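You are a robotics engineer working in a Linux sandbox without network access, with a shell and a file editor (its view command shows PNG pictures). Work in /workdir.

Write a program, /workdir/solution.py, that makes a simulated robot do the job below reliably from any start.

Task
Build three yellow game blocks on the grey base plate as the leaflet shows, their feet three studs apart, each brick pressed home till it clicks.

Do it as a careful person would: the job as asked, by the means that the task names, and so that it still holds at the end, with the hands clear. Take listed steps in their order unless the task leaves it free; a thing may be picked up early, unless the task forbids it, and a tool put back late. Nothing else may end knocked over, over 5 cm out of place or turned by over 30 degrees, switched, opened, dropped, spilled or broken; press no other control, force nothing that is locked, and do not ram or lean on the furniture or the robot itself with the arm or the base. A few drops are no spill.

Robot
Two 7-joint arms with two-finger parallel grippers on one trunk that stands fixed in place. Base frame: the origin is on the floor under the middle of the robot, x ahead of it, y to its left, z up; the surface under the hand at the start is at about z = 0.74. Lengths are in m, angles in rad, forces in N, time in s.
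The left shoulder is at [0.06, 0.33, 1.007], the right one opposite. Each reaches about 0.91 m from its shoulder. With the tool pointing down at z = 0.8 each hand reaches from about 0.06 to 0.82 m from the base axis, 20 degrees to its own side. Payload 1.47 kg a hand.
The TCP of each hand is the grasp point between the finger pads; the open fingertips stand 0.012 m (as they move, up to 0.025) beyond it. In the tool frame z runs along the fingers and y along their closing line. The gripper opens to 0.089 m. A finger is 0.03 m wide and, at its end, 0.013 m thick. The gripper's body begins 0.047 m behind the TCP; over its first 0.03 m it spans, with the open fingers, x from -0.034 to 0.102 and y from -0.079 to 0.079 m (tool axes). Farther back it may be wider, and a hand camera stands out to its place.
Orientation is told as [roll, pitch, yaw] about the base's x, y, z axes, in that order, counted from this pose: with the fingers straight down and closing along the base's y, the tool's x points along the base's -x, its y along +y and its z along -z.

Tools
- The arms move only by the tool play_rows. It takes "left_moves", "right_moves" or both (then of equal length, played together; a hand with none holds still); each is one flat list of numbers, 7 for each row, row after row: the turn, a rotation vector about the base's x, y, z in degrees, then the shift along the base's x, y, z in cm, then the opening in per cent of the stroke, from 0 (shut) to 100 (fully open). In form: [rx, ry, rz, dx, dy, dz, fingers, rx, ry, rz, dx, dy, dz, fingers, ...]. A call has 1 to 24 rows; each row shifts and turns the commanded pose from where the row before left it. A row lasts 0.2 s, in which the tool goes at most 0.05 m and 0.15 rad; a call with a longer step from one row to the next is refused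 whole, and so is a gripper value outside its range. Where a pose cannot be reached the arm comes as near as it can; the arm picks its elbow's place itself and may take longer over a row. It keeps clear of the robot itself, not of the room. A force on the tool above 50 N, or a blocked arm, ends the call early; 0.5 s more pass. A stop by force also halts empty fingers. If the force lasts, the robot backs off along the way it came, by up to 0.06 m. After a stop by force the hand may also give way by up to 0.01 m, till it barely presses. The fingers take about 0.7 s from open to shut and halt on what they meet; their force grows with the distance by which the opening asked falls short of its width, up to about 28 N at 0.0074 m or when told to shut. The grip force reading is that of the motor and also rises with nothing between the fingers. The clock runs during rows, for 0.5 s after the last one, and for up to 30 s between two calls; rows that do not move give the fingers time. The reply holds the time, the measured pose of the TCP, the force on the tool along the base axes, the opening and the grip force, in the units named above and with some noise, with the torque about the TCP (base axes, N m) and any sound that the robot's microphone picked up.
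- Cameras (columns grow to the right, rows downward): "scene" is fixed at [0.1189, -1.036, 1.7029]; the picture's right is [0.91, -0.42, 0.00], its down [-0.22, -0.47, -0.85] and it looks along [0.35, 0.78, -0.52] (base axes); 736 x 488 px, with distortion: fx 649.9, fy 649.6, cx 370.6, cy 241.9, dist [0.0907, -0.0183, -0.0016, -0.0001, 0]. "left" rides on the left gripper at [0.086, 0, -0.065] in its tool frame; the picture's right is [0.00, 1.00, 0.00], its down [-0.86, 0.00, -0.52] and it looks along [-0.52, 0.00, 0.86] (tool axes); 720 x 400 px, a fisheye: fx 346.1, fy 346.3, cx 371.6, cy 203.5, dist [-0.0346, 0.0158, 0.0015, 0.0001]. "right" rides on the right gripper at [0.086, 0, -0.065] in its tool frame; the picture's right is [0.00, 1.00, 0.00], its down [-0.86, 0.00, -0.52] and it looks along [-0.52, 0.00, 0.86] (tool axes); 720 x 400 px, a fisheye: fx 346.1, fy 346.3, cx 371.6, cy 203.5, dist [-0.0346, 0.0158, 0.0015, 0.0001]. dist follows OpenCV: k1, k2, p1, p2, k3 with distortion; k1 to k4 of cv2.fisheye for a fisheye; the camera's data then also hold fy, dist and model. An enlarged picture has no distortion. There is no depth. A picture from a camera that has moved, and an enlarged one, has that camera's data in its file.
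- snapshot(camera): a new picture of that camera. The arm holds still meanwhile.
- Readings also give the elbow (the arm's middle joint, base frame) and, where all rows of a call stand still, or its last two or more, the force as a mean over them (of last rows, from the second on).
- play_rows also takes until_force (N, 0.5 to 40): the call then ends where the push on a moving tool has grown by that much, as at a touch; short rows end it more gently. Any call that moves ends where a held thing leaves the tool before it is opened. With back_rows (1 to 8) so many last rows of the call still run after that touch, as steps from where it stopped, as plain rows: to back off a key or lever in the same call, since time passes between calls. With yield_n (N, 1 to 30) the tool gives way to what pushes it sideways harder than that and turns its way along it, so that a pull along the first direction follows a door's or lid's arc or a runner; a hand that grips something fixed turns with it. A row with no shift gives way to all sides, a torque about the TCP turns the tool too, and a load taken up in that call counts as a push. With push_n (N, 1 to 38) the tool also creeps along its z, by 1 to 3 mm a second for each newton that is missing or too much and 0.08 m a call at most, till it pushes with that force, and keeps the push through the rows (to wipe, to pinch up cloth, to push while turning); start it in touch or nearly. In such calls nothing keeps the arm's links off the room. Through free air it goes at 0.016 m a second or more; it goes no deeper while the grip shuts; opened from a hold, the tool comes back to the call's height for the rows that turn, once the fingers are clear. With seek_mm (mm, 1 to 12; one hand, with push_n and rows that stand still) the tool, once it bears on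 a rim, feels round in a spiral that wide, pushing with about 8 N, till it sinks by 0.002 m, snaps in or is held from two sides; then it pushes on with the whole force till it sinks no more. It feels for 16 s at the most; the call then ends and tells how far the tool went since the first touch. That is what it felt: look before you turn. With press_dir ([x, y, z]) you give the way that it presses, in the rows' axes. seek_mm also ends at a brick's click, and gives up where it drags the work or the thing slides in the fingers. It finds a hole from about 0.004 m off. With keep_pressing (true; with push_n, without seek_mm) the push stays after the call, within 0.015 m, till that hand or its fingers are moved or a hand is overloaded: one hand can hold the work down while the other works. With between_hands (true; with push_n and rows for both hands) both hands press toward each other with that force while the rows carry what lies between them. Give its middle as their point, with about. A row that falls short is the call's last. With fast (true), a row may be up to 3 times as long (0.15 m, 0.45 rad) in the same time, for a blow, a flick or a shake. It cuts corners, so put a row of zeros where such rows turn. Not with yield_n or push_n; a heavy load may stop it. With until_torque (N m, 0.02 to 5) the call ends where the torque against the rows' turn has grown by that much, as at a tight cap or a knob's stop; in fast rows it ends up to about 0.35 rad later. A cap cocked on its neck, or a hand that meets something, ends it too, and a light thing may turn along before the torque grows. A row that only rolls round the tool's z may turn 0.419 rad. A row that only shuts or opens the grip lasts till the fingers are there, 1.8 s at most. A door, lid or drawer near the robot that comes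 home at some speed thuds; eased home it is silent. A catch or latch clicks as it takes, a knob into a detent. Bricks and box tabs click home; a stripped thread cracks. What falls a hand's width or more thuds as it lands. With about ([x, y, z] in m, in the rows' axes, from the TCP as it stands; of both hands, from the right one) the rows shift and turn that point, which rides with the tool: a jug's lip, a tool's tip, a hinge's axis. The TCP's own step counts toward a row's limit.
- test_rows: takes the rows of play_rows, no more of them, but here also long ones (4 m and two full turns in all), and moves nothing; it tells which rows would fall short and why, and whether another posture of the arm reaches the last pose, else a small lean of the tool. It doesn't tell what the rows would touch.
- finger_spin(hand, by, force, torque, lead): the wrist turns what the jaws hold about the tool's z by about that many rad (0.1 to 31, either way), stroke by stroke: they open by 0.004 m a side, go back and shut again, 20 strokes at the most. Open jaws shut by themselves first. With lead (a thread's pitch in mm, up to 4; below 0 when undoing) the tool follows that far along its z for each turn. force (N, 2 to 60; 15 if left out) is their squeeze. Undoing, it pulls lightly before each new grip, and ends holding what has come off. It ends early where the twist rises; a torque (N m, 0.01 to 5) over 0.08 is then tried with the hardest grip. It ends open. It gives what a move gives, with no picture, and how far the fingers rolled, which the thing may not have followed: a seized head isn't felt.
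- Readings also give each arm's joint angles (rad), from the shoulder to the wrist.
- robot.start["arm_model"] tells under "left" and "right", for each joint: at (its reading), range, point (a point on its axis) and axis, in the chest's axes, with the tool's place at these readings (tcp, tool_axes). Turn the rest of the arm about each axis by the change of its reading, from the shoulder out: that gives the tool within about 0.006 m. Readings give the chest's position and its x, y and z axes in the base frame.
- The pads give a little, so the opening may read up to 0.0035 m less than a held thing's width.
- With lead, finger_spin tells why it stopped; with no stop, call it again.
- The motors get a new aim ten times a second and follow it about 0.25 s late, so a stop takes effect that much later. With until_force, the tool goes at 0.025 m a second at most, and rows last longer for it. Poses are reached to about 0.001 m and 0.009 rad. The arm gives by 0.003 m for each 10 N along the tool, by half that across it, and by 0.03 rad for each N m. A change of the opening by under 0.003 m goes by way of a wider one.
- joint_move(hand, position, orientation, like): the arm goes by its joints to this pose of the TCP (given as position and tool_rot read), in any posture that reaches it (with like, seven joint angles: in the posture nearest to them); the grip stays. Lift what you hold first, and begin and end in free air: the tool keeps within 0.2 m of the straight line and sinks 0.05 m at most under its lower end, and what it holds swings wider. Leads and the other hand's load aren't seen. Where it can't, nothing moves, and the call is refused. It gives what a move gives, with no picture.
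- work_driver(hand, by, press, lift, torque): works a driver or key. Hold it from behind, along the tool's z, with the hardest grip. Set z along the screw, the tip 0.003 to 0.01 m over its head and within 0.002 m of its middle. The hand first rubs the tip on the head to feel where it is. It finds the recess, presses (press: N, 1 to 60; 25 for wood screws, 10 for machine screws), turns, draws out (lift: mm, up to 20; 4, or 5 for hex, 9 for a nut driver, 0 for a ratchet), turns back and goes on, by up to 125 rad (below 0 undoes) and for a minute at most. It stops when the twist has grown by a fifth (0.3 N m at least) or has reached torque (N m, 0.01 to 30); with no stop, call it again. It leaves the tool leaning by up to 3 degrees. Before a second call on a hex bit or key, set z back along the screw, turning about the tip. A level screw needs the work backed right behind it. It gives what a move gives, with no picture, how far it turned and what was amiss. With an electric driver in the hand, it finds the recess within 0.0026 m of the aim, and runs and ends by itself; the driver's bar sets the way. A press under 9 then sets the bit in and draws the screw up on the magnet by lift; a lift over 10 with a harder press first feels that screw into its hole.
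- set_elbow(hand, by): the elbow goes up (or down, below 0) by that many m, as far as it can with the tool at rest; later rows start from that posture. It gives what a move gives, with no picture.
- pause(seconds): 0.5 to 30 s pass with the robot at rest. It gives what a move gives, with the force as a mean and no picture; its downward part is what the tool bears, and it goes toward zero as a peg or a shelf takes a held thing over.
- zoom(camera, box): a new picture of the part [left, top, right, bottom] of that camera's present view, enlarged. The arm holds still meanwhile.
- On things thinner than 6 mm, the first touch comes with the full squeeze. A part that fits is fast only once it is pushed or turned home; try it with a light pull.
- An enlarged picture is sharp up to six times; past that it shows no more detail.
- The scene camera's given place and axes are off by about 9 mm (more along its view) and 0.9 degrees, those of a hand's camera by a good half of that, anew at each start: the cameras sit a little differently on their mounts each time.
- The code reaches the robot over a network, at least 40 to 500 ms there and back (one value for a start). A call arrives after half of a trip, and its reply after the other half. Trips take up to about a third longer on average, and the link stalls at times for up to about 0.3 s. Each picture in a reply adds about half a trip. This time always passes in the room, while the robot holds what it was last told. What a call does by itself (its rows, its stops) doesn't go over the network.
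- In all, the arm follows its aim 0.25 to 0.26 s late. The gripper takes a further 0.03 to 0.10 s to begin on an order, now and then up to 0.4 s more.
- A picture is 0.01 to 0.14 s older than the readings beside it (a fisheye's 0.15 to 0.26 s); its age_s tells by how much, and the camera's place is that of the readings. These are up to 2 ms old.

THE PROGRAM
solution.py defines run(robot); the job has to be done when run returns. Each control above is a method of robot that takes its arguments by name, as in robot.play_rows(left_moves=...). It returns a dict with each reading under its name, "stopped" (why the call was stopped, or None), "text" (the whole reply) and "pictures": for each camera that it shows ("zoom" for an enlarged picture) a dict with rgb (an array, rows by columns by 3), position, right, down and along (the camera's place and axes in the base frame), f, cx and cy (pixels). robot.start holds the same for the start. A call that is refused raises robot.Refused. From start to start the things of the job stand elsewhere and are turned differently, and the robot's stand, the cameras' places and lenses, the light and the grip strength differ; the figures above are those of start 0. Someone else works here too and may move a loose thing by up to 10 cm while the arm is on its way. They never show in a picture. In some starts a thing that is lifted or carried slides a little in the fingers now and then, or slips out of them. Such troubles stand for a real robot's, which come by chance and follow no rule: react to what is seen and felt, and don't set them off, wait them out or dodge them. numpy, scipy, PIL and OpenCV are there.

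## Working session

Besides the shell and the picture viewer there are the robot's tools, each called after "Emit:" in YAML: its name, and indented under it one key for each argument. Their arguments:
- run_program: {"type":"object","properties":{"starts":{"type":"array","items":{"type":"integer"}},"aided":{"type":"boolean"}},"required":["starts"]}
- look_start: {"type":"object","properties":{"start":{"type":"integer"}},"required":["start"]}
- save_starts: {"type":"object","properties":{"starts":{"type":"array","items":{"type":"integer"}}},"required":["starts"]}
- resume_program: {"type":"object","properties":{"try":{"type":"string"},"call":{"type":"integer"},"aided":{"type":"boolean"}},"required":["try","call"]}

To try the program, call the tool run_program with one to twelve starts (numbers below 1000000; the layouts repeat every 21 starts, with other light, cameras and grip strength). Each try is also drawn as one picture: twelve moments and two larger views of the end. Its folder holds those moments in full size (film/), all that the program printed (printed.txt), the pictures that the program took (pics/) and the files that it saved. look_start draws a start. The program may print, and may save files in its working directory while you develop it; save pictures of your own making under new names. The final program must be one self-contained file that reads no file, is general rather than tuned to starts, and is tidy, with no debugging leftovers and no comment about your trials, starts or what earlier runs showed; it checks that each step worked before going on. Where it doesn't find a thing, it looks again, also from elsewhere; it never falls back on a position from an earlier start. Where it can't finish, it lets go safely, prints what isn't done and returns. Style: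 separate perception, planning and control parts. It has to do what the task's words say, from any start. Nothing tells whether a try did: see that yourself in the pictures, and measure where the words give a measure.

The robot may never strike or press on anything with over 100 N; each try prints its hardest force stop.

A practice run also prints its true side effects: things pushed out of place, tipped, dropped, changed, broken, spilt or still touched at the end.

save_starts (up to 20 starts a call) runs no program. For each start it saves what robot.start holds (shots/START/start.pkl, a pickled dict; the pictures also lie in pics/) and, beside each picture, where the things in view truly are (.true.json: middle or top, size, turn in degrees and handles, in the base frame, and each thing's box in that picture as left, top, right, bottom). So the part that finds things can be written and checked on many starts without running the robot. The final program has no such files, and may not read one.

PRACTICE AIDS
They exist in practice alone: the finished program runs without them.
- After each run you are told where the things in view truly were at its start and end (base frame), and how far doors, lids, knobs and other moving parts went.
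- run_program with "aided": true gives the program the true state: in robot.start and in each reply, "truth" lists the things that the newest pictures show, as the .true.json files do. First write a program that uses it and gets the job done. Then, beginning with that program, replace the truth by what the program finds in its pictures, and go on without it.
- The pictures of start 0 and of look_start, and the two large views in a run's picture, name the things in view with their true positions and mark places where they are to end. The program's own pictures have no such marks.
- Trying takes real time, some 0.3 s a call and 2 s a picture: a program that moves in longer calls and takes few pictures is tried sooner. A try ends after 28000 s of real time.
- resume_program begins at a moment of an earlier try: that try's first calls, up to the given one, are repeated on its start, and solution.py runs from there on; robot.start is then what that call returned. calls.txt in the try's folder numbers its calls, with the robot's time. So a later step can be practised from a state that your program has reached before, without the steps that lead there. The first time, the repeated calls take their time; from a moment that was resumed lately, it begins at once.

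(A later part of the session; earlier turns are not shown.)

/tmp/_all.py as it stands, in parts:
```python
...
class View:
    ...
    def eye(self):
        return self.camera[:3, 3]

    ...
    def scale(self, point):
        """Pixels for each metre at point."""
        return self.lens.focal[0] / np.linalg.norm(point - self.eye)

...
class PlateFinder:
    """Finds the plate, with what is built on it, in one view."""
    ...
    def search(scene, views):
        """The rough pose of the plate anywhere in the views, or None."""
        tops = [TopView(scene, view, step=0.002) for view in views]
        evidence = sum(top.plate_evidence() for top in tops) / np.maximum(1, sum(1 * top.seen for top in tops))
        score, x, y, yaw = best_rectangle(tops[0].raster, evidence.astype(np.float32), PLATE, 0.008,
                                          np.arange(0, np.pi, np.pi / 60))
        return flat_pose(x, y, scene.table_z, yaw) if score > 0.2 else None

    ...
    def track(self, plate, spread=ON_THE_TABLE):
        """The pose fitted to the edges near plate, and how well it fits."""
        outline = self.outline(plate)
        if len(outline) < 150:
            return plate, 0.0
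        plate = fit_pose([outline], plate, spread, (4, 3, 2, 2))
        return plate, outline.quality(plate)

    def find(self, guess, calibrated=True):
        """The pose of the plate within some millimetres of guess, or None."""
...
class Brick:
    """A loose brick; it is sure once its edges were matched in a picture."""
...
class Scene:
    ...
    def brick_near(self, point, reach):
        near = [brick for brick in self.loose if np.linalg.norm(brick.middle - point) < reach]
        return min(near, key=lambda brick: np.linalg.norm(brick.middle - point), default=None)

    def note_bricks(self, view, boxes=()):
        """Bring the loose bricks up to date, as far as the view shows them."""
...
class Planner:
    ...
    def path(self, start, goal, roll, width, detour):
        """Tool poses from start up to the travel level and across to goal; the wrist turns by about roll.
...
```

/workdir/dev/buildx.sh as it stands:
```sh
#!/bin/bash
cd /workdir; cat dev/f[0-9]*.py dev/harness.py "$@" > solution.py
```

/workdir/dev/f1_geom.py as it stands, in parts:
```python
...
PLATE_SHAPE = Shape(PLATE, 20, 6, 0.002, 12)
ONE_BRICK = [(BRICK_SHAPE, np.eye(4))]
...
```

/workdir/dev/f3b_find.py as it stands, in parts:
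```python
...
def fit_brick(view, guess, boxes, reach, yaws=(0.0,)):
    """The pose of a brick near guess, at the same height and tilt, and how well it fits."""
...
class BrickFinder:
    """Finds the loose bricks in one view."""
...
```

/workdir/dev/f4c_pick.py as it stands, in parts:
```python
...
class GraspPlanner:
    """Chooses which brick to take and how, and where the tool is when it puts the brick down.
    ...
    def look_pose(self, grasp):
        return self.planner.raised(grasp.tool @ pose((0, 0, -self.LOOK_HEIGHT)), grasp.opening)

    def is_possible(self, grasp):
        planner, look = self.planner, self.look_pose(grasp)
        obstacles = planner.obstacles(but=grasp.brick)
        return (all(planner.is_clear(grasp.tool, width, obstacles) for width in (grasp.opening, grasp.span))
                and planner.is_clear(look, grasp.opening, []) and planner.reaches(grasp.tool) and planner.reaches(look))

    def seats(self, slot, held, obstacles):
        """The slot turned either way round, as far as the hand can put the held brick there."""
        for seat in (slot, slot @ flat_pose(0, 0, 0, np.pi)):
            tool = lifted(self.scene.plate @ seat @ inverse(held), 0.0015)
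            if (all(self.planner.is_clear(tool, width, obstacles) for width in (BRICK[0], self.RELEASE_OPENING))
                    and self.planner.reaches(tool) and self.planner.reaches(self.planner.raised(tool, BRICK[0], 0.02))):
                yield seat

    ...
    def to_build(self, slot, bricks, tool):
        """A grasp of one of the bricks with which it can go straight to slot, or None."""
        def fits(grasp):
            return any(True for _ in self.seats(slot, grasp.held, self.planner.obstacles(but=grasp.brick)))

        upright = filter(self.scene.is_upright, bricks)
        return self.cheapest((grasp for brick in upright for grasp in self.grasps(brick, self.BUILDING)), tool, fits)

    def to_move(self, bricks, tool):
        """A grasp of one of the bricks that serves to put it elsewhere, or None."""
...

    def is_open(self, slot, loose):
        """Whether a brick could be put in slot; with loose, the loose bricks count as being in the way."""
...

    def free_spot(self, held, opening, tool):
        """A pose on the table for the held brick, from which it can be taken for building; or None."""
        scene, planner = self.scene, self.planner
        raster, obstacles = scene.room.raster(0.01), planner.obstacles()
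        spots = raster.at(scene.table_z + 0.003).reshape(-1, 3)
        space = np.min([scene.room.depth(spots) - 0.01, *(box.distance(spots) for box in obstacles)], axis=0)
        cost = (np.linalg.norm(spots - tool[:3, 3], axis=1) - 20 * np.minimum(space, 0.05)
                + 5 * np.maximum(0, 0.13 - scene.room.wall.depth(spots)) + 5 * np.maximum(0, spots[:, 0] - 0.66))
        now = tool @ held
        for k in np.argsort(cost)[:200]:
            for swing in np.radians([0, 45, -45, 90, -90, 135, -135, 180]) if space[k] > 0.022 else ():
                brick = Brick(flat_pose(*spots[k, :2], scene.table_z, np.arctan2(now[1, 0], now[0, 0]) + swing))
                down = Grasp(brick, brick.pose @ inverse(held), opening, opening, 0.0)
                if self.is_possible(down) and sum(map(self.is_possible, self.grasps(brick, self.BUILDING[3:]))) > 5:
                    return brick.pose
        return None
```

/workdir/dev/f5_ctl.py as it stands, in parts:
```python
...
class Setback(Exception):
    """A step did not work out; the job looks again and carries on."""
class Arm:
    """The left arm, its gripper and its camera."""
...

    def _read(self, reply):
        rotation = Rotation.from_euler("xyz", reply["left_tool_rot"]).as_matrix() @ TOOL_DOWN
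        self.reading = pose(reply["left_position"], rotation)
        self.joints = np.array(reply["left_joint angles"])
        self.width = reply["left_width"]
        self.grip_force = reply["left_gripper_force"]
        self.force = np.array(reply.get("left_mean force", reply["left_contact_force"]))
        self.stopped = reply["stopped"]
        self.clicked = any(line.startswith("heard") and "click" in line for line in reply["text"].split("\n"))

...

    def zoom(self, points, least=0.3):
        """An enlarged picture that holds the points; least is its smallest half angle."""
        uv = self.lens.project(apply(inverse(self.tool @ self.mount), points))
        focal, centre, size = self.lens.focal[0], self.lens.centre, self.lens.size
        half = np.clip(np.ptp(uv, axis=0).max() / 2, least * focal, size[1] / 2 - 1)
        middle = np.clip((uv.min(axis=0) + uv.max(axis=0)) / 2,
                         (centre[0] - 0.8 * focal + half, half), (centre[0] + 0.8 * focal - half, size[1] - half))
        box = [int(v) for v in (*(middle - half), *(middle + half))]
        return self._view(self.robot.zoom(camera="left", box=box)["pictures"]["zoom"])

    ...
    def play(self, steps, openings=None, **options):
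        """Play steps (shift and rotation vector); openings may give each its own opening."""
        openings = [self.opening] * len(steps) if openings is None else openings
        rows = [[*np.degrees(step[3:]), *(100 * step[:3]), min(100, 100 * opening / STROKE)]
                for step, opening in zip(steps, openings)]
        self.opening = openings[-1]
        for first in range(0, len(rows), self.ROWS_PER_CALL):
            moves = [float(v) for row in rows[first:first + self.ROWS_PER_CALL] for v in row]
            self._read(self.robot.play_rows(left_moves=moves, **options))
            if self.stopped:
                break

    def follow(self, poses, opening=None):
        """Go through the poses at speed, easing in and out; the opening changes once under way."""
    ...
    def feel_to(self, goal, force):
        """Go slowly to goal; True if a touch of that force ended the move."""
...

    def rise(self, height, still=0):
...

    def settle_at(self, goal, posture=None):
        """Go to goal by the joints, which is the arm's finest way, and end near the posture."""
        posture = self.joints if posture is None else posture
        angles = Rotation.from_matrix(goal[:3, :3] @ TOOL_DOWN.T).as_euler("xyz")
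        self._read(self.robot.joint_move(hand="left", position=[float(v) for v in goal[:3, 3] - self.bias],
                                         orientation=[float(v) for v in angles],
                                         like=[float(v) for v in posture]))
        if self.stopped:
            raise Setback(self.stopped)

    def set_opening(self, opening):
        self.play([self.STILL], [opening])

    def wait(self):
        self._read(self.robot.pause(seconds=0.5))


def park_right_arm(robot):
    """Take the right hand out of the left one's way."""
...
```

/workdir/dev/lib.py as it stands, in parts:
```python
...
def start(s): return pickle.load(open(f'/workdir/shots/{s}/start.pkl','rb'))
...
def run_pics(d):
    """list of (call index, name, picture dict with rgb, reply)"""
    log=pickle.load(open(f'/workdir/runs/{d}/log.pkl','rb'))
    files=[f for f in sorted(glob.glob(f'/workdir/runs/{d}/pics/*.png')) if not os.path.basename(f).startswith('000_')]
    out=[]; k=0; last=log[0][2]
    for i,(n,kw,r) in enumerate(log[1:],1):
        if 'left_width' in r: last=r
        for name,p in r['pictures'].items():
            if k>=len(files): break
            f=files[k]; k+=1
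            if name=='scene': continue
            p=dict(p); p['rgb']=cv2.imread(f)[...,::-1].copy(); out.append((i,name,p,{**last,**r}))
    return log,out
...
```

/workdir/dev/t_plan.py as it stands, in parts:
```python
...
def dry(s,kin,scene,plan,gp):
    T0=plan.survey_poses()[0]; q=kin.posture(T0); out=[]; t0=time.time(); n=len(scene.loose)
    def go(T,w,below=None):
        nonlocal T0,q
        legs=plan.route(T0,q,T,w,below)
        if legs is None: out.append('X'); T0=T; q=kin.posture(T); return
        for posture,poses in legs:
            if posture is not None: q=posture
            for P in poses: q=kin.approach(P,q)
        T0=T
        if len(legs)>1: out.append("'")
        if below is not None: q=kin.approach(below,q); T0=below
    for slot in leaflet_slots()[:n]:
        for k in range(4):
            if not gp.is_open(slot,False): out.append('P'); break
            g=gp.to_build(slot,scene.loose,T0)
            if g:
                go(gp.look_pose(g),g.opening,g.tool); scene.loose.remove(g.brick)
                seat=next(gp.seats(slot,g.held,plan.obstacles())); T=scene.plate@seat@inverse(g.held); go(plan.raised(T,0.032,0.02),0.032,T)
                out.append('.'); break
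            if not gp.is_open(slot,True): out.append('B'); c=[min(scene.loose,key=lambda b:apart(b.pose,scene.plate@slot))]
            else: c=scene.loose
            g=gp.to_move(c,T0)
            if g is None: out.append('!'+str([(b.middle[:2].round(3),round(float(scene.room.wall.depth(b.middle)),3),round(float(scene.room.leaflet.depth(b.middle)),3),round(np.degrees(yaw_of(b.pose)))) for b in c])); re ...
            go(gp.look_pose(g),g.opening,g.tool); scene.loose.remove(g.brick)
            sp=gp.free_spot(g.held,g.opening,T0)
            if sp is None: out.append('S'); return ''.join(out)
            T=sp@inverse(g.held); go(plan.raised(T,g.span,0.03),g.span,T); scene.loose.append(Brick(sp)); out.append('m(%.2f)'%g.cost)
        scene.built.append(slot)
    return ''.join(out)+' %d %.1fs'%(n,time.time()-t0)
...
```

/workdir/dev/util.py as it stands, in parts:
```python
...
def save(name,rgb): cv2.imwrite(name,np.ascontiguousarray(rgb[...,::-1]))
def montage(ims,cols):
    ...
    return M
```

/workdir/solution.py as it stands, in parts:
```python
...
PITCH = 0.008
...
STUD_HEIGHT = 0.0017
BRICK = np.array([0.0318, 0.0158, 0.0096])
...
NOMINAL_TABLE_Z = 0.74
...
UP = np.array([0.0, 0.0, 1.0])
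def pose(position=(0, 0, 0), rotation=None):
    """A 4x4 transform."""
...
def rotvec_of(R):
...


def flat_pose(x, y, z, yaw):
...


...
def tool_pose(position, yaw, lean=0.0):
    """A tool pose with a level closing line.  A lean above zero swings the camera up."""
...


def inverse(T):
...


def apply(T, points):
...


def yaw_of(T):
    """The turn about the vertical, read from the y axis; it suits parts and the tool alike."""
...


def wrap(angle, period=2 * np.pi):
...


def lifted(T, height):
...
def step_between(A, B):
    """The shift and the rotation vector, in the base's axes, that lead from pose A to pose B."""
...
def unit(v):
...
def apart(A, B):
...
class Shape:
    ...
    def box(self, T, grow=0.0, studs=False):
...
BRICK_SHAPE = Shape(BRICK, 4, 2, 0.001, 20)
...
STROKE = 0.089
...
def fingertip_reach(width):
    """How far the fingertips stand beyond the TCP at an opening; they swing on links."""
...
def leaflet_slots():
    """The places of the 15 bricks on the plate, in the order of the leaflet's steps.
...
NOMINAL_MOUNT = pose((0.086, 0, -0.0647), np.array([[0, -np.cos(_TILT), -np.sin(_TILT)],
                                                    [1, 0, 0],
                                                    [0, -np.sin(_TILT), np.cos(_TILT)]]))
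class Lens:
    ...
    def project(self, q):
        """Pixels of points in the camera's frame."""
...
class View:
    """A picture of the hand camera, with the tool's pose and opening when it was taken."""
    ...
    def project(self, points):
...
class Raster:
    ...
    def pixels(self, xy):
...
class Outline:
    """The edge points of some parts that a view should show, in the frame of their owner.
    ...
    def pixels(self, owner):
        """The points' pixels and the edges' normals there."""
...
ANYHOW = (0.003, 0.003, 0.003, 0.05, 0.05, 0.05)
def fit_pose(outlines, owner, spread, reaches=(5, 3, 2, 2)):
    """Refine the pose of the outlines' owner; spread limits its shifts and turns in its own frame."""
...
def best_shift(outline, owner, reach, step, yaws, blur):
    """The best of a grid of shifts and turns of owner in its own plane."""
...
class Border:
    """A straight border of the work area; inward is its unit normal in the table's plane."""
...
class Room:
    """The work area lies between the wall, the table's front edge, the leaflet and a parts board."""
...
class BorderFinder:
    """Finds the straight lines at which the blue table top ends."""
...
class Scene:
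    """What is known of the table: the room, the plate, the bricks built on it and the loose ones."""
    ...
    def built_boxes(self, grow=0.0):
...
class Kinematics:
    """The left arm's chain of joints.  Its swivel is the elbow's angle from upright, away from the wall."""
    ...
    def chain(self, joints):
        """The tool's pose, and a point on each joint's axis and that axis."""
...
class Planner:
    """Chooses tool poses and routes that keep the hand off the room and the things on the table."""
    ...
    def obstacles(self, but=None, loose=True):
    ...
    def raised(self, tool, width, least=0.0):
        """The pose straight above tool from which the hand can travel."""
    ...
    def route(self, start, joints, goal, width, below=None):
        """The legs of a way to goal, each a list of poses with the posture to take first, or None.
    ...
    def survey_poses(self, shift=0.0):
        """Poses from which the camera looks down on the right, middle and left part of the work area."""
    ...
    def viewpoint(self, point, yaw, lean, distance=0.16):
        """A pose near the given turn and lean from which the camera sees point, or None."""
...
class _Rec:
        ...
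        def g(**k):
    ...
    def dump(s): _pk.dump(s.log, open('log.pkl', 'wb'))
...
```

```bash
cd /workdir/dev && python - <<'EOF'
p='/workdir/dev/f5_ctl.py'; s=open(p).read()
s=s.replace('''    def zoom(self, points, least=0.3):
        """An enlarged picture that holds the points; least is its smallest half angle."""
        uv = self.lens.project(apply(inverse(self.tool @ self.mount), points))
        focal, centre, size = self.lens.focal[0], self.lens.centre, self.lens.size
        half = np.clip(np.ptp(uv, axis=0).max() / 2, least * focal, size[1] / 2 - 1)
        middle = np.clip((uv.min(axis=0) + uv.max(axis=0)) / 2,
                         (centre[0] - 0.8 * focal + half, half), (centre[0] + 0.8 * focal - half, size[1] - half))
''','''    def zoom(self, point, radius):
        """An enlarged picture of what lies within radius of point, as far as the camera's field allows."""
        q = apply(inverse(self.tool @ self.mount), point)
        focal, centre, size = self.lens.focal[0], self.lens.centre, self.lens.size
        half = min(focal * np.arctan2(radius, np.linalg.norm(q)), size[1] / 2 - 1)
        middle = np.clip(self.lens.project(q),
                         (centre[0] - 0.8 * focal + half, half), (centre[0] + 0.8 * focal - half, size[1] - half))
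''')
s=s.replace('''        self._read(self.robot.joint_move(hand="left", position=[float(v) for v in goal[:3, 3] - self.bias],
                                         orientation=[float(v) for v in angles],
                                         like=[float(v) for v in posture]))
        if self.stopped:
''','''        self._call(self.robot.joint_move, hand="left", position=(goal[:3, 3] - self.bias).tolist(),
                   orientation=angles.tolist(), like=posture.tolist())
        if self.stopped:
''')
s=s.replace("self._read(self.robot.play_rows(left_moves=moves, **options))","self._call(self.robot.play_rows, left_moves=moves, **options)")
s=s.replace("self._read(self.robot.pause(seconds=0.5))","self._call(self.robot.pause, seconds=0.5)")
s=s.replace('''    def _read(self, reply):''','''    def _call(self, control, **arguments):
        try:
            self._read(control(**arguments))
        except self.robot.Refused as refusal:
            raise Setback(f"a move was refused: {refusal}") from None

    def _read(self, reply):''')
s=s.replace('''    def set_opening(self, opening):''','''    def nudge(self, step, count=1):
        """A short move in touch with the work; rows that may yield are followed more exactly."""
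        self.play([step / count] * count + [self.STILL] * 3, yield_n=30)
        if self.stopped:
            raise Setback(self.stopped)

    def push(self, direction, force, rows):
        self.play([self.STILL] * rows, push_n=force, press_dir=unit(direction).tolist())

    def set_opening(self, opening):''')
open(p,'w').write(s)
EOF
cat > f6_job.py <<'EOF'


# ============================================================================================
# The job
# ============================================================================================

@dataclass
class Hold:
    """The brick in the hand: its pose in the tool frame, and whether that is true enough to build with."""
    pose: np.ndarray
    span: float
    true: bool


class Job:
    """Fetches, seats and presses one brick after another; after a setback it looks at the table anew."""

    MOST_SETBACKS = 30
    MOST_STEPS = 250
    HOVER = 0.0045              # height over its seat from which a brick is lowered
    PERCH = 0.0014              # height of a brick that is started on the studs but not home
    STARTING_FORCE = 11.0       # well below what makes a brick slide in the fingers
    CALIBRATION_VIEWS = np.radians([(-100, -15), (-140, 20), (-180, -15), (-220, 25), (-260, -15), (-280, 15)])

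    def __init__(self, robot):
        self.robot, self.arm, self.scene = robot, Arm(robot), Scene()
        self.kinematics = Kinematics(robot.start)
        self.planner = Planner(self.kinematics, self.scene)
        self.picker = GraspPlanner(self.planner)
        self.slots = leaflet_slots()
        self.hold = None
        self.perched = None         # the seat in which a brick waits to be pressed home
        self.calibrated = False
        self.surveys = 0

    def run(self):
        setbacks, informed = 0, False
        for _ in range(self.MOST_STEPS):
            try:
                if not informed:
                    self.take_stock()
                    informed = True
                if len(self.scene.built) == len(self.slots):
                    break
                self.advance(self.slots[len(self.scene.built)])
            except Setback as setback:
                print(f"Setback at brick {len(self.scene.built) + 1}: {setback}")
                setbacks, informed = setbacks + 1, False
                if setbacks > self.MOST_SETBACKS:
                    break
        self.withdraw()

    def advance(self, slot):
        if self.perched is not None:
            self.press_home(slot)
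        elif self.hold is None:
            self.fetch(slot)
        elif self.hold.true and self.best_seat(slot) is not None:
            self.set_on(slot)
        else:
            self.put_down()

    def withdraw(self):
        self.travel(self.planner.survey_poses()[1], STROKE)
        print(f"{len(self.scene.built)} of {len(self.slots)} bricks are home.")

    # ---- getting about

    def travel(self, goal, opening=None, below=None):
        arm = self.arm
        width = max(arm.width, opening or 0.0)
        legs = self.planner.route(arm.tool, arm.joints, goal, width, below)
        if legs is None:
            raise Setback("no way leads to the next pose")
        for posture, poses in legs:
            if posture is not None:
                arm.settle_at(poses[0], posture)
            arm.follow(poses, opening)

    def held_boxes(self, view, grow=0.001):
        return [] if self.hold is None else [BRICK_SHAPE.box(view.tool @ self.hold.pose, grow, studs=True)]

    # ---- taking stock

    def unfold(self):
        """Find the wall, and bring the arms into the postures for the work."""
        arm, kinematics = self.arm, self.kinematics
        corner = BorderFinder([View(self.robot.start["pictures"]["left"], arm.mount, STROKE)], NOMINAL_TABLE_Z).corner()
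        if corner is None:
            raise Setback("the table's corner is not in sight")
        wall, front = corner
        park_right_arm(self.robot)
        self.scene.room = Room(wall, front, Border(front.point + (0.38, 0), np.array([-1.0, 0.0])),
                               Border(wall.point - (0, 0.44), np.array([0.0, 1.0])))
        arm.settle_at(kinematics.chain(kinematics.UNFOLDING)[0], kinematics.UNFOLDING)
        first = self.planner.survey_poses()[0]
        arm.settle_at(first, kinematics.posture(first))

    def take_stock(self):
        """Look over the whole work area, and find the plate and the loose bricks."""
        arm, scene = self.arm, self.scene
        if scene.room is None:
            self.unfold()
        if self.hold is not None and abs(arm.width - self.hold.span) > 0.004:
            self.hold = None
        if self.hold is None and arm.opening == 0 and arm.width > 0.004:
            arm.set_opening(arm.width + 0.008)
        poses = self.planner.survey_poses((0.0, -0.05, 0.04)[self.surveys % 3])
        self.surveys += 1
        views = []
        for tool in sorted(poses, key=lambda T: T[1, 3], reverse=arm.tool[1, 3] > poses[1][1, 3]):
            self.travel(tool, STROKE if self.hold is None else None)
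            views.append(arm.look())
        if not self.calibrated:
            self.note_room(views)
        guess = PlateFinder.search(scene, views)
        if guess is None:
            raise Setback("the plate is not in sight")
        if self.calibrated:
            self.locate_plate(guess)
        else:
            self.calibrate(guess)
            for view in views:
                view.mount = arm.mount
            self.note_room(views)
        scene.loose = []
        for view in views:
            scene.note_bricks(view, self.held_boxes(view, 0.004))
        dbg('stock', len(scene.loose), 'unsure', sum(not b.sure for b in scene.loose), fmt(scene.plate))  # dbg

    def note_room(self, views):
        room = BorderFinder(views, self.scene.table_z).room()
        if room is None:
            raise Setback("the borders of the work area are not in sight")
        self.scene.room = room

    def calibrate(self, plate):
        """Find how the camera sits on the hand, from pictures of the plate all round."""
        arm, scene = self.arm, self.scene
        sightings, mount, misfit = [], NOMINAL_MOUNT, 0.0
        for yaw, lean in self.CALIBRATION_VIEWS:
            tool = self.planner.viewpoint(plate[:3, 3], yaw, lean, 0.19)
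            if tool is None:
                continue
            self.travel(tool)
            arm.wait()
            view = arm.zoom(plate[:3, 3], 0.09)
            view.mount = mount
            seen = PlateFinder(scene, view).find(plate, calibrated=False)
            if seen is not None:
                sightings.append((view, seen))
                mount, plate, misfit = calibrate(sightings, NOMINAL_TABLE_Z)
        dbg('cal', len(sightings), misfit, fmt(inverse(NOMINAL_MOUNT) @ mount), fmt(plate))  # dbg
        if len(sightings) < 4 or misfit > 0.001:
            raise Setback("the pictures of the plate do not agree")
        arm.mount, scene.plate, scene.table_z, scene.slack = mount, plate, plate[2, 3], 0.002
        self.calibrated = True

    def locate_plate(self, guess):
        """Find the plate from close; what is built on it tells its ends apart."""
        arm, scene = self.arm, self.scene
        for swing in (0.0, 1.2):
            tool = self.planner.viewpoint(guess[:3, 3], yaw_of(arm.tool) + swing, 0.25, 0.21)
            if tool is None:
                continue
            self.travel(tool)
            view = arm.zoom(guess[:3, 3], 0.1)
            finder = PlateFinder(scene, view, self.held_boxes(view, 0.004))
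            guess = guess @ flat_pose(0, 0, 0, np.pi * round(wrap(yaw_of(scene.plate) - yaw_of(guess)) / np.pi))
            found = [T for T in map(finder.find, (guess, guess @ flat_pose(0, 0, 0, np.pi))) if T is not None]
            if found:
                scene.plate = max(found, key=lambda T: finder.outline(T).quality(T) + 0.01 * (T is found[0]))
                return
        raise Setback("the plate is not found from close")

    def note_plate(self, view, boxes, wide=False):
        """Follow the plate, which is loose on the table."""
        finder = PlateFinder(self.scene, view, boxes)
        plate, quality = finder.track(self.scene.plate)
        dbg('   plate q %.2f' % quality, fmt(inverse(self.scene.plate) @ plate), len(finder.outline(plate)))  # dbg
        if wide or quality < 1.5 * finder.GOOD:
            plate = finder.find(plate)
        if plate is None:
            raise Setback("the plate is not where it was")
        self.scene.plate = plate

    # ---- picking up and putting down

    def fetch(self, slot):
        """Take a brick for slot, or else one that has to be moved first."""
        scene, picker = self.scene, self.picker

        def for_building(bricks):
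            return picker.to_build(slot, bricks, self.arm.tool)

        def for_moving(bricks):
            return picker.to_move(bricks, self.arm.tool)

        if not scene.loose:
            raise Setback("no loose brick is in sight")
        grasp = for_building(scene.loose)
        if grasp is not None:
            self.take(grasp, for_building, True)
            return
        awkward = scene.loose
        if not picker.is_open(slot, loose=True):
            awkward = [min(scene.loose, key=lambda brick: apart(brick.pose, scene.plate @ slot))]
        grasp = for_moving(awkward)
        if grasp is None:
            raise Setback("no brick can be gripped")
        self.take(grasp, for_moving, False)

    def take(self, grasp, choose, true):
        """Look at the brick from close, let choose plan the grasp anew, and take the brick if it still can."""
        arm, scene, picker = self.arm, self.scene, self.picker
        for _ in range(3):
            dbg('take', true, fmt(grasp.brick.pose), 'held', fmt(grasp.held), grasp.opening)  # dbg
            self.travel(picker.look_pose(grasp), grasp.opening, below=grasp.tool)
            scene.note_bricks(arm.zoom(grasp.brick.middle, 0.06))
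            brick = scene.brick_near(grasp.brick.middle, 0.02)
            if brick is None:
                raise Setback("the brick is not where it was")
            if not brick.sure:
                picker.failed.append(grasp.tool)
                raise Setback("the brick does not stand upright")
            grasp = choose([brick])
            if grasp is None:
                return
            step = step_between(arm.tool, picker.look_pose(grasp))
            if np.linalg.norm(step[:3]) < 0.015 and np.linalg.norm(step[3:]) < 0.3:
                self.grip(grasp, true)
                return

    def grip(self, grasp, true):
        arm, scene = self.arm, self.scene
        look = self.picker.look_pose(grasp)
        if apart(look, arm.tool) > 0.004 or abs(grasp.opening - arm.opening) > 0.001:
            arm.follow([arm.tool, look], grasp.opening)
        self.picker.failed.append(grasp.tool)
        if arm.feel_to(lifted(grasp.tool, 0.003), 4):
            raise Setback("the fingers met something on the way down")
        arm.settle_at(grasp.tool)
        arm.set_opening(0.0)
        arm.wait()
        if not -0.004 < arm.width - grasp.span < (0.002 if true else 0.006):
            raise Setback("the fingers did not close on the brick as planned")
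        view = arm.zoom(grasp.brick.middle, 0.03)
        off_middle = view.tool[:3, 1] * ((grasp.brick.middle - view.tool[:3, 3]) @ view.tool[:3, 1])
        brick, quality = fit_brick(view, pose(-off_middle * (1, 1, 0)) @ grasp.brick.pose, [], 0.002, np.radians([-3, 0, 3]))
        dbg('   gripped q %.2f' % quality, arm.width, arm.grip_force, fmt(inverse(grasp.held) @ inverse(view.tool) @ brick))  # dbg
        if true and quality < BrickFinder.GOOD:
            raise Setback("the brick is not between the fingers as planned")
        self.hold = Hold(inverse(view.tool) @ brick if true else grasp.held, arm.width, true)
        self.picker.failed.pop()
        if grasp.brick in scene.loose:
            scene.loose.remove(grasp.brick)

    def put_down(self):
        """Put the held brick on a free spot of the table."""
        arm, scene, hold = self.arm, self.scene, self.hold
        opening = hold.span + 0.01
        for _ in range(3):
            down = self.picker.free_spot(hold.pose, opening, arm.tool)
            if down is None:
                raise Setback("the table has no free spot")
            dbg('put down', fmt(down.brick.pose))  # dbg
            self.travel(self.planner.raised(down.tool, hold.span, 0.05), below=down.tool)
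            view = arm.zoom(down.brick.middle, 0.08)
            scene.note_bricks(view, self.held_boxes(view, 0.005))
            if self.picker.is_possible(down):
                arm.feel_to(lifted(down.tool, -0.001), 2)
                arm.set_opening(opening)
                self.hold = None
                scene.loose.append(down.brick)
                return

    # ---- building

    def best_seat(self, slot):
        """The way round to put the held brick in slot that turns the wrist least, or None."""
        def roll(seat):
            tool = self.scene.plate @ seat @ inverse(self.hold.pose)
            return abs(self.kinematics.posture(lifted(tool, 0.0015))[6] - self.arm.joints[6])

        return min(self.picker.seats(slot, self.hold.pose, self.planner.obstacles()), key=roll, default=None)

    def away_from_neighbour(self, slot):
        """The direction from a brick that lies right beside slot, or zero."""
        for other in self.scene.built:
            between = (slot - other)[:3, 3]
            if abs(between[2]) < 0.001 and np.linalg.norm(between) < 2.5 * PITCH:
                return self.scene.plate[:3, :3] @ unit(between)
        return np.zeros(3)

    def set_on(self, slot):
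        """Carry the held brick over slot, and go on to start it on the studs if all is as it was."""
        arm, scene, hold = self.arm, self.scene, self.hold
        seat = self.best_seat(slot)
        goal = scene.plate @ seat @ inverse(hold.pose)
        dbg('set on', len(scene.built), fmt(goal))  # dbg
        self.travel(self.planner.raised(goal, hold.span, 0.02), below=goal)
        view = arm.zoom((scene.plate @ seat)[:3, 3], 0.1)
        self.note_plate(view, self.held_boxes(view, 0.002), wide=True)
        scene.note_bricks(view, self.held_boxes(view, 0.005))
        slide = slide_of(view, hold.pose)
        dbg('   slide %.2f' % (slide * 1000), arm.width)  # dbg
        if slide > 0.0007:
            print("The brick has slid in the fingers.")
            hold.true = False
        elif self.best_seat(slot) is not None and apart(scene.plate @ self.best_seat(slot) @ inverse(hold.pose), goal) < 0.008:
            self.start_on_studs(self.best_seat(slot))

    def start_on_studs(self, seat):
        """Lower the brick till it touches where its tubes meet the studs, press it a little, and let go."""
        arm, scene, hold = self.arm, self.scene, self.hold
        hover = lifted(scene.plate @ seat, self.HOVER) @ inverse(hold.pose)
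        if arm.feel_to(pose(0.002 * self.away_from_neighbour(seat) + 0.003 * UP) @ hover, 4):
            raise Setback("the brick met something on the way down")
        fix = np.zeros(3)
        for attempt in range(10):
            arm.settle_at(lifted(scene.plate @ seat @ flat_pose(*fix[:2], 0, fix[2]), self.HOVER) @ inverse(hold.pose))
            if attempt == 0:
                arm.wait()
                unloaded = arm.force[2]
            self.touch(self.HOVER - STUD_HEIGHT, unloaded)
            error = self.seating_error(seat, arm.zoom((scene.plate @ seat)[:3, 3], 0.04), STUD_HEIGHT, held=True)
            if error is None:
                hold.true = False
                return
            if stud_miss(error) < 0.00025 + 0.00003 * attempt:
                break
            fix -= (1.0 if attempt == 0 else 0.6) * error
        give = self.kinematics.give(arm.joints, (scene.plate @ seat)[:3, 3])
        load = self.STARTING_FORCE - (arm.force[2] - unloaded)
        arm.nudge(-give * load, 3)
        dbg('   pre', arm.force, arm.clicked, fmt(inverse(scene.plate @ seat) @ arm.tool @ hold.pose))  # dbg
        arm.nudge(give * load, 2)
        arm.set_opening(self.picker.RELEASE_OPENING)
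        self.hold, self.perched = None, seat

    def touch(self, gap, unloaded):
        """Go straight down by a little more than gap, and on till the tool bears lightly."""
        for depth in (gap + 0.0008, 0.0007, 0.0007, 0.0007):
            self.arm.nudge(np.array([0, 0, -depth, 0, 0, 0]))
            dbg('   touch', self.arm.force, unloaded)  # dbg
            if self.arm.force[2] - unloaded > 0.8:
                return
        raise Setback("the brick touches nothing where the studs should be")

    def seating_error(self, seat, view, height, held):
        """How far the brick at that height is off its seat (x, y, yaw), or None if it is not there."""
        scene = self.scene
        guess = view.tool @ self.hold.pose if held else lifted(scene.plate @ seat, height)
        self.note_plate(view, [BRICK_SHAPE.box(guess, 0.0015, studs=True)])
        place = scene.plate @ seat
        guess = flat_pose(*guess[:2, 3], place[2, 3] + height, yaw_of(guess))
        brick, quality = fit_brick(view, guess, scene.built_boxes(), 0.0012)
        error = inverse(place) @ brick
        dbg('   seat q %.2f' % quality, fmt(error), 'by tool', fmt(inverse(place) @ view.tool @ self.hold.pose) if held else '')  # dbg
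        return np.array([*error[:2, 3], yaw_of(error)]) if quality > BrickFinder.GOOD else None

    def press_home(self, slot):
        """Press the perched brick with the shut fingertips till it clicks."""
        arm, scene, seat = self.arm, self.scene, self.perched
        self.perched = None
        across = yaw_of(scene.plate @ seat) + np.pi / 2
        yaw = across + np.pi * round(wrap(yaw_of(arm.tool) - across) / np.pi)

        def touching():
            top = lifted(scene.plate @ seat, self.PERCH + BRICK[2] + STUD_HEIGHT)[:3, 3]
            return tool_pose(top + 0.0065 * self.away_from_neighbour(slot) + UP * fingertip_reach(0.0), yaw)

        arm.rise(0.02, still=2)
        error = self.seating_error(seat, arm.zoom((scene.plate @ seat)[:3, 3], 0.04), self.PERCH, held=False)
        if error is None:
            raise Setback("the brick is not on its seat")
        arm.set_opening(0.0)
        arm.settle_at(lifted(touching(), 0.002))
        give = self.kinematics.give(arm.joints, (scene.plate @ seat)[:3, 3])[:3]
        arm.nudge(np.array([0, 0, -0.003, 0, 0, 0]))
        arm.push(-give, 38, 10)
        clicked = arm.clicked
        dbg('   press', arm.force, clicked, arm.stopped, fmt(inverse(touching()) @ arm.tool))  # dbg
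        arm.play([np.array([*(give * max(0.0, arm.force[2]) / 3), 0, 0, 0])] * 3 + [np.array([0, 0, 0.008, 0, 0, 0])])
        if not clicked:
            raise SystemExit("no click")
        scene.built.append(slot)
        print(f"Brick {len(scene.built)} clicked home.")


def run(robot):
    Job(robot).run()
EOF
cat >> f3b_find.py <<'EOF'


def slide_of(view, held):
    """How far the held brick appears to be from its pose held in the tool frame."""
    before = view.tool @ held
    after = best_shift(Outline(view, before, ONE_BRICK), before, 0.002, 0.0005, [0.0], 1)
    outline = Outline(view, after, ONE_BRICK)
    after = fit_pose([outline], after, ANYHOW)
    if outline.quality(after) < BrickFinder.GOOD:
        return np.inf
    moved = np.linalg.norm(outline.pixels(after)[0] - outline.pixels(before)[0], axis=1)
    return np.percentile(moved, 90) / view.scale(before[:3, 3])


def stud_miss(error):
    """How far the outer studs miss their places when a brick is off by x, y and yaw."""
    return np.hypot(abs(error[0]) + abs(error[2]) * PITCH / 2, abs(error[1]) + abs(error[2]) * 1.5 * PITCH)
EOF
python - <<'EOF'
p='/workdir/dev/f4c_pick.py'; s=open(p).read()
s=s.replace('''"""A pose on the table for the held brick, from which it can be taken for building; or None."""''','''"""A grasp in reverse that leaves the held brick where it can be taken for building, or None."""''').replace("                    return brick.pose\n","                    return down\n")
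open(p,'w').write(s)
p='/workdir/dev/t_plan.py'; s=open(p).read()
s=s.replace("T=sp@inverse(g.held);","T=sp.tool;").replace("Brick(sp)","sp.brick")
open(p,'w').write(s)
EOF
cat > x_dbg.py <<'EOF'

np.set_printoptions(precision=2, suppress=True, linewidth=170)
def fmt(T): return str(T[:3, 3] * 1000) + str(np.degrees(rotvec_of(T)) if T[2, 2] > 0 else np.degrees([yaw_of(T), np.arcsin(T[2, 0])]))
_R = []
def dbg(*a):
    open('dbg.txt', 'a').write(' '.join(['%d/%d %.0fs' % (len(_R[0].log) - 1, sum(len(r['pictures']) for _, _, r in _R[0].log[1:]), _R[0].t)] + [str(x) for x in a]) + '\n') if _R else print(*a)
_print = print
def print(*a, **k):
    if _R: dbg('##', *a)
    _print(*a, **k)
LIMIT = 15
def run(robot):
    robot = _Rec(robot); _R.append(robot)
    try:
        job = Job(robot); job.slots = job.slots[:LIMIT]; job.MOST_SETBACKS = 6
        job.run()
    except SystemExit as e: print('EXIT', e)
    finally: robot.dump()
EOF
echo "LIMIT = 5" > _x.py; ./buildx.sh dev/x_dbg.py dev/_x.py; cd ..; python -c "import ast;ast.parse(open('solution.py').read())"; python -m pyflakes solution.py 2>/dev/null | head
```

```text
(no output)
```

Emit:
run_program:
  starts: [7]

```text
start 7: the program ran to its end; ended at 107 s after 74 calls; force stops 0; side effects: none; picture: runs/022_start7/film.png
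truly, at the start (base frame, m): grey base plate middle [0.536, 0.332, 0.742], turned 91.0 degrees; yellow two-by-four brick middle [0.599, 0.202, 0.746], turned -159.0 degrees; yellow two-by-four brick middle [0.6, 0.357, 0.746], turned 77.0 degrees; yellow two-by-four brick middle [0.659, 0.389, 0.746], turned -117.0 degrees; yellow two-by-four brick middle [0.742, 0.534, 0.746], turned 20.0 degrees; yellow two-by-four brick middle [0.679, 0.476, 0.746], turned -176.0 degrees; yellow two-by-four brick middle [0.455, 0.15, 0.746], turned -77.0 degrees; yellow two-by-four brick middle [0.447, 0.267, 0.746], turned -18.0 degrees; yellow two-by-four brick middle [0.493, 0.471, 0.746], turned 11.0 degrees; yellow two-by-four brick middle [0.667, 0.264, 0.746], turned -42.0 degrees; yellow two-by-four brick middle [0.515, 0.522, 0.746], turned -41.0 degrees; yellow two-by-four brick middle [0.762, 0.467, 0.746], turned -28.0 degrees; yellow two-by-four brick middle [0.693, 0.15, 0.746], turned -67.0 degrees; yellow two-by-four brick middle [0.599, 0.281, 0.746], turned 165.0 degrees; yellow two-by-four brick middle [0.678, 0.314, 0.746], turned 88.0 degrees; yellow two-by-four brick middle [0.736, 0.299, 0.746], turned 43.0 degrees
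truly, at the end (base frame, m): grey base plate middle [0.535, 0.332, 0.742], turned 91.0 degrees; yellow two-by-four brick middle [0.599, 0.202, 0.746], turned -159.0 degrees; yellow two-by-four brick middle [0.6, 0.357, 0.746], turned 77.0 degrees; yellow two-by-four brick middle [0.659, 0.389, 0.746], turned -117.0 degrees; yellow two-by-four brick middle [0.742, 0.534, 0.746], turned 20.0 degrees; yellow two-by-four brick middle [0.679, 0.476, 0.746], turned -176.0 degrees; yellow two-by-four brick middle [0.455, 0.15, 0.746], turned -77.0 degrees; yellow two-by-four brick middle [0.447, 0.267, 0.746], turned -18.0 degrees; yellow two-by-four brick middle [0.493, 0.471, 0.746], turned 11.0 degrees; yellow two-by-four brick middle [0.667, 0.264, 0.746], turned -42.0 degrees; yellow two-by-four brick middle [0.515, 0.522, 0.746], turned -41.0 degrees; yellow two-by-four brick middle [0.762, 0.467, 0.746], turned -28.0 degrees; yellow two-by-four brick middle [0.693, 0.15, 0.746], turned -67.0 degrees; yellow two-by-four brick middle [0.528, 0.276, 0.75], turned -89.0 degrees; yellow two-by-four brick middle [0.678, 0.314, 0.746], turned 88.0 degrees; yellow two-by-four brick middle [0.736, 0.299, 0.746], turned 43.0 degrees
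EXIT no click
```

```bash
cd /workdir/runs/022_start7; cat dbg.txt; ls pics; tail -12 calls.txt | cut -c1-200
```

```text
35/9 56s cal 6 0.00021631809326244078 [-0.16  0.99  1.47][-0.03 -0.18  0.5 ] [534.93 331.23 739.93][ 0.    0.   91.36]
35/9 56s stock 15 unsure 0 [534.93 331.23 739.93][ 0.    0.   91.36]
35/9 56s take True [597.09 280.4  739.93][ -0.     0.   164.99] held [ 0.   -0.   27.07][-90.   0.] 0.041800000000000004
42/11 68s    gripped q 0.71 0.0315 19.6 [-0.08 -0.29  0.06][-0.04  0.24 -0.23]
42/11 68s set on 0 [528.53 275.1  770.14][-178.41    0.04]
46/12 76s    plate q 0.63 [-0.16  0.14 -0.  ][ 0.    0.   -0.01] 1190
46/12 76s    slide 0.20 0.0315
50/12 82s    touch [-0.43 -0.4   2.47] -0.07
51/13 82s    plate q 0.80 [ 0.26 -0.22  0.  ][0.   0.   0.04] 337
51/13 82s    seat q 0.64 [0.69 0.04 1.7 ][0.   0.   0.11] by tool [0.67 0.24 1.81][ 0.13 -0.07  0.18]
53/13 84s    touch [-0.53 -0.29  2.76] -0.07
54/14 84s    plate q 0.80 [0.41 0.   0.  ][ 0.    0.   -0.25] 313
54/14 84s    seat q 0.66 [0.01 0.74 1.7 ][0.   0.   0.18] by tool [-0.01  0.77  1.64][0.11 0.02 0.18]
56/14 87s    touch [ 0.26 -0.26  1.65] -0.07
57/15 87s    plate q 0.42 [-0.05  0.19  0.  ][-0.    0.    0.31] 330
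57/15 87s    seat q 0.66 [-0.33 -0.25  1.7 ][ 0.    0.   -0.46] by tool [-0.37 -0.37  1.46][ 0.1   0.   -0.65]
59/15 89s    touch [ 0.16 -0.17  0.8 ] -0.07
60/16 89s    plate q 0.44 [0.08 0.05 0.  ][ 0.   -0.   -0.12] 327
60/16 89s    seat q 0.64 [-0.46  0.34  1.7 ][0.  0.  0.3] by tool [-0.48  0.11  1.37][ 0.08  0.04 -0.03]
62/16 92s    touch [0.42 0.   0.34] -0.07
63/16 93s    touch [-0.65  0.27  2.56] -0.07
64/17 93s    plate q 0.40 [ 0.07 -0.26 -0.  ][ 0.    0.   -0.39] 337
64/17 93s    seat q 0.64 [ 0.15 -0.05  1.7 ][0.   0.   0.67] by tool [ 0.15 -0.28  1.35][0.03 0.04 0.36]
65/17 95s    pre [-0.4 -0.8  9.8] False [ 0.07 -0.21  1.35][-0.04  0.01  0.36]
69/18 99s    plate q 0.40 [-0.05  0.29  0.  ][0.   0.   0.16] 427
69/18 99s    seat q 0.78 [ 0.16 -0.08  1.4 ][0.   0.   0.44] by tool 
73/18 106s    press [-2.68  0.54 35.57] False None [ 0.29 -0.14  0.24][-0.57  1.38 -0.35]
74/18 107s ## EXIT no click
000_left.json
000_left.png
000_right.json
000_right.png
000_scene.json
000_scene.png
006_left.json
006_left.png
009_left.json
009_left.png
011_left.json
011_left.png
017_zoom.json
017_zoom.png
021_zoom.json
021_zoom.png
025_zoom.json
025_zoom.png
031_zoom.json
031_zoom.png
037_zoom.json
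037_zoom.png
043_zoom.json
043_zoom.png
046_zoom.json
046_zoom.png
052_zoom.json
052_zoom.png
057_zoom.json
057_zoom.png
063_zoom.json
063_zoom.png
066_zoom.json
066_zoom.png
070_zoom.json
070_zoom.png
073_zoom.json
073_zoom.png
078_zoom.json
078_zoom.png
084_zoom.json
084_zoom.png
63 93.3 s play_rows
64 93.4 s zoom
65 95.4 s play_rows
66 97.0 s play_rows
67 98.0 s play_rows
68 99.4 s play_rows
69 99.5 s zoom
70 100.9 s play_rows
71 101.8 s joint_move
72 103.2 s play_rows
73 105.8 s play_rows
74 107.3 s play_rows
```

```bash
cd /workdir/dev && cat > replay.py <<'EOF'
"""replay a run's replies through the current Job; hooks record the fits"""
import lib
from lib import *
G=vars(lib)
def fmt(T): return str(T[:3, 3] * 1000) + str(np.degrees(rotvec_of(T)) if T[2, 2] > 0 else np.degrees([yaw_of(T), np.arcsin(T[2, 0])]))
np.set_printoptions(precision=2)
class End(BaseException): pass
class Replay:
    class Refused(Exception): pass
    def __init__(s,d,upto=10**9):
        s.log=pickle.load(open(f'/workdir/runs/{d}/log.pkl','rb')); s.start=s.log[0][2]; s.i=0; s.upto=upto; s.k=0
        s.files=[f for f in sorted(glob.glob(f'/workdir/runs/{d}/pics/*.png'),key=lambda f:int(os.path.basename(f).split('_')[0])) if not os.path.basename(f).startswith('000_')]
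    def __getattr__(s,name):
        def g(**k):
            s.i+=1
            if s.i>=len(s.log) or s.i>s.upto: raise End()
            n,kw,r=s.log[s.i]
            if n!=name: print('DIVERGED at',s.i,n,name); raise End()
            r=dict(r); pics={}
            for c,p in r['pictures'].items():
                pics[c]={**p,'rgb':cv2.imread(s.files[s.k])[...,::-1].copy()}; s.k+=1
            r['pictures']=pics; return r
        return g
def replay(d,upto=10**9,verbose=False):
    rb=Replay(d,upto); G['fmt']=fmt; G['dbg']=(lambda *a:print(rb.i,*a)) if verbose else (lambda *a:None)
    job=Job(rb); job.views={}; job.states={}
    v0=job.arm._view
    def _view(p):
        v=v0(p); job.views[rb.i]=v
        job.states[rb.i]=dict(plate=job.scene.plate,built=list(job.scene.built),hold=job.hold and job.hold.pose,loose=list(job.scene.loose)); return v
    job.arm._view=_view
    try: job.run()
    except (End,SystemExit): pass
    return job
def overlay(view,items,size=600,gain=1.2,box=None):
    im=cv2.convertScaleAbs(view.rgb.clip(0,255).astype(np.uint8),alpha=gain)
    x0,y0,x1,y1=box or (0,0,im.shape[1],im.shape[0]); k=size/(x1-x0)
    im=cv2.resize(im[y0:y1,x0:x1],None,fx=k,fy=k,interpolation=cv2.INTER_CUBIC)
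    for (o,T),c in zip(items,((255,0,0),(0,0,255),(0,255,0))):
        for p in (o.pixels(T)[0]-(x0,y0)+0.5)*k-0.5: cv2.circle(im,(int(round(p[0])),int(round(p[1]))),1,c,-1)
    return im
def show(ims,cols,name='v'): util.save(f'/workdir/pics/{name}.png',util.montage(ims,cols))
EOF
cat > _a.py <<'EOF'
from replay import *
j=replay('022_start7'); ims=[]
for i,n in ((51,54),(54,57),(57,60),(64,69)):
    v=j.views[i]; s=j.states[n]; P=s['plate']; B=v.tool@j.states[i]['hold']
    o=Outline(v,P,[(PLATE_SHAPE,np.eye(4))],[BRICK_SHAPE.box(B,0.0015,True)])
    ims.append(overlay(v,[(o,P),(Outline(v,B,ONE_BRICK),B)]))
show(ims,2)
EOF
python _a.py
```

```text
(no output)
```

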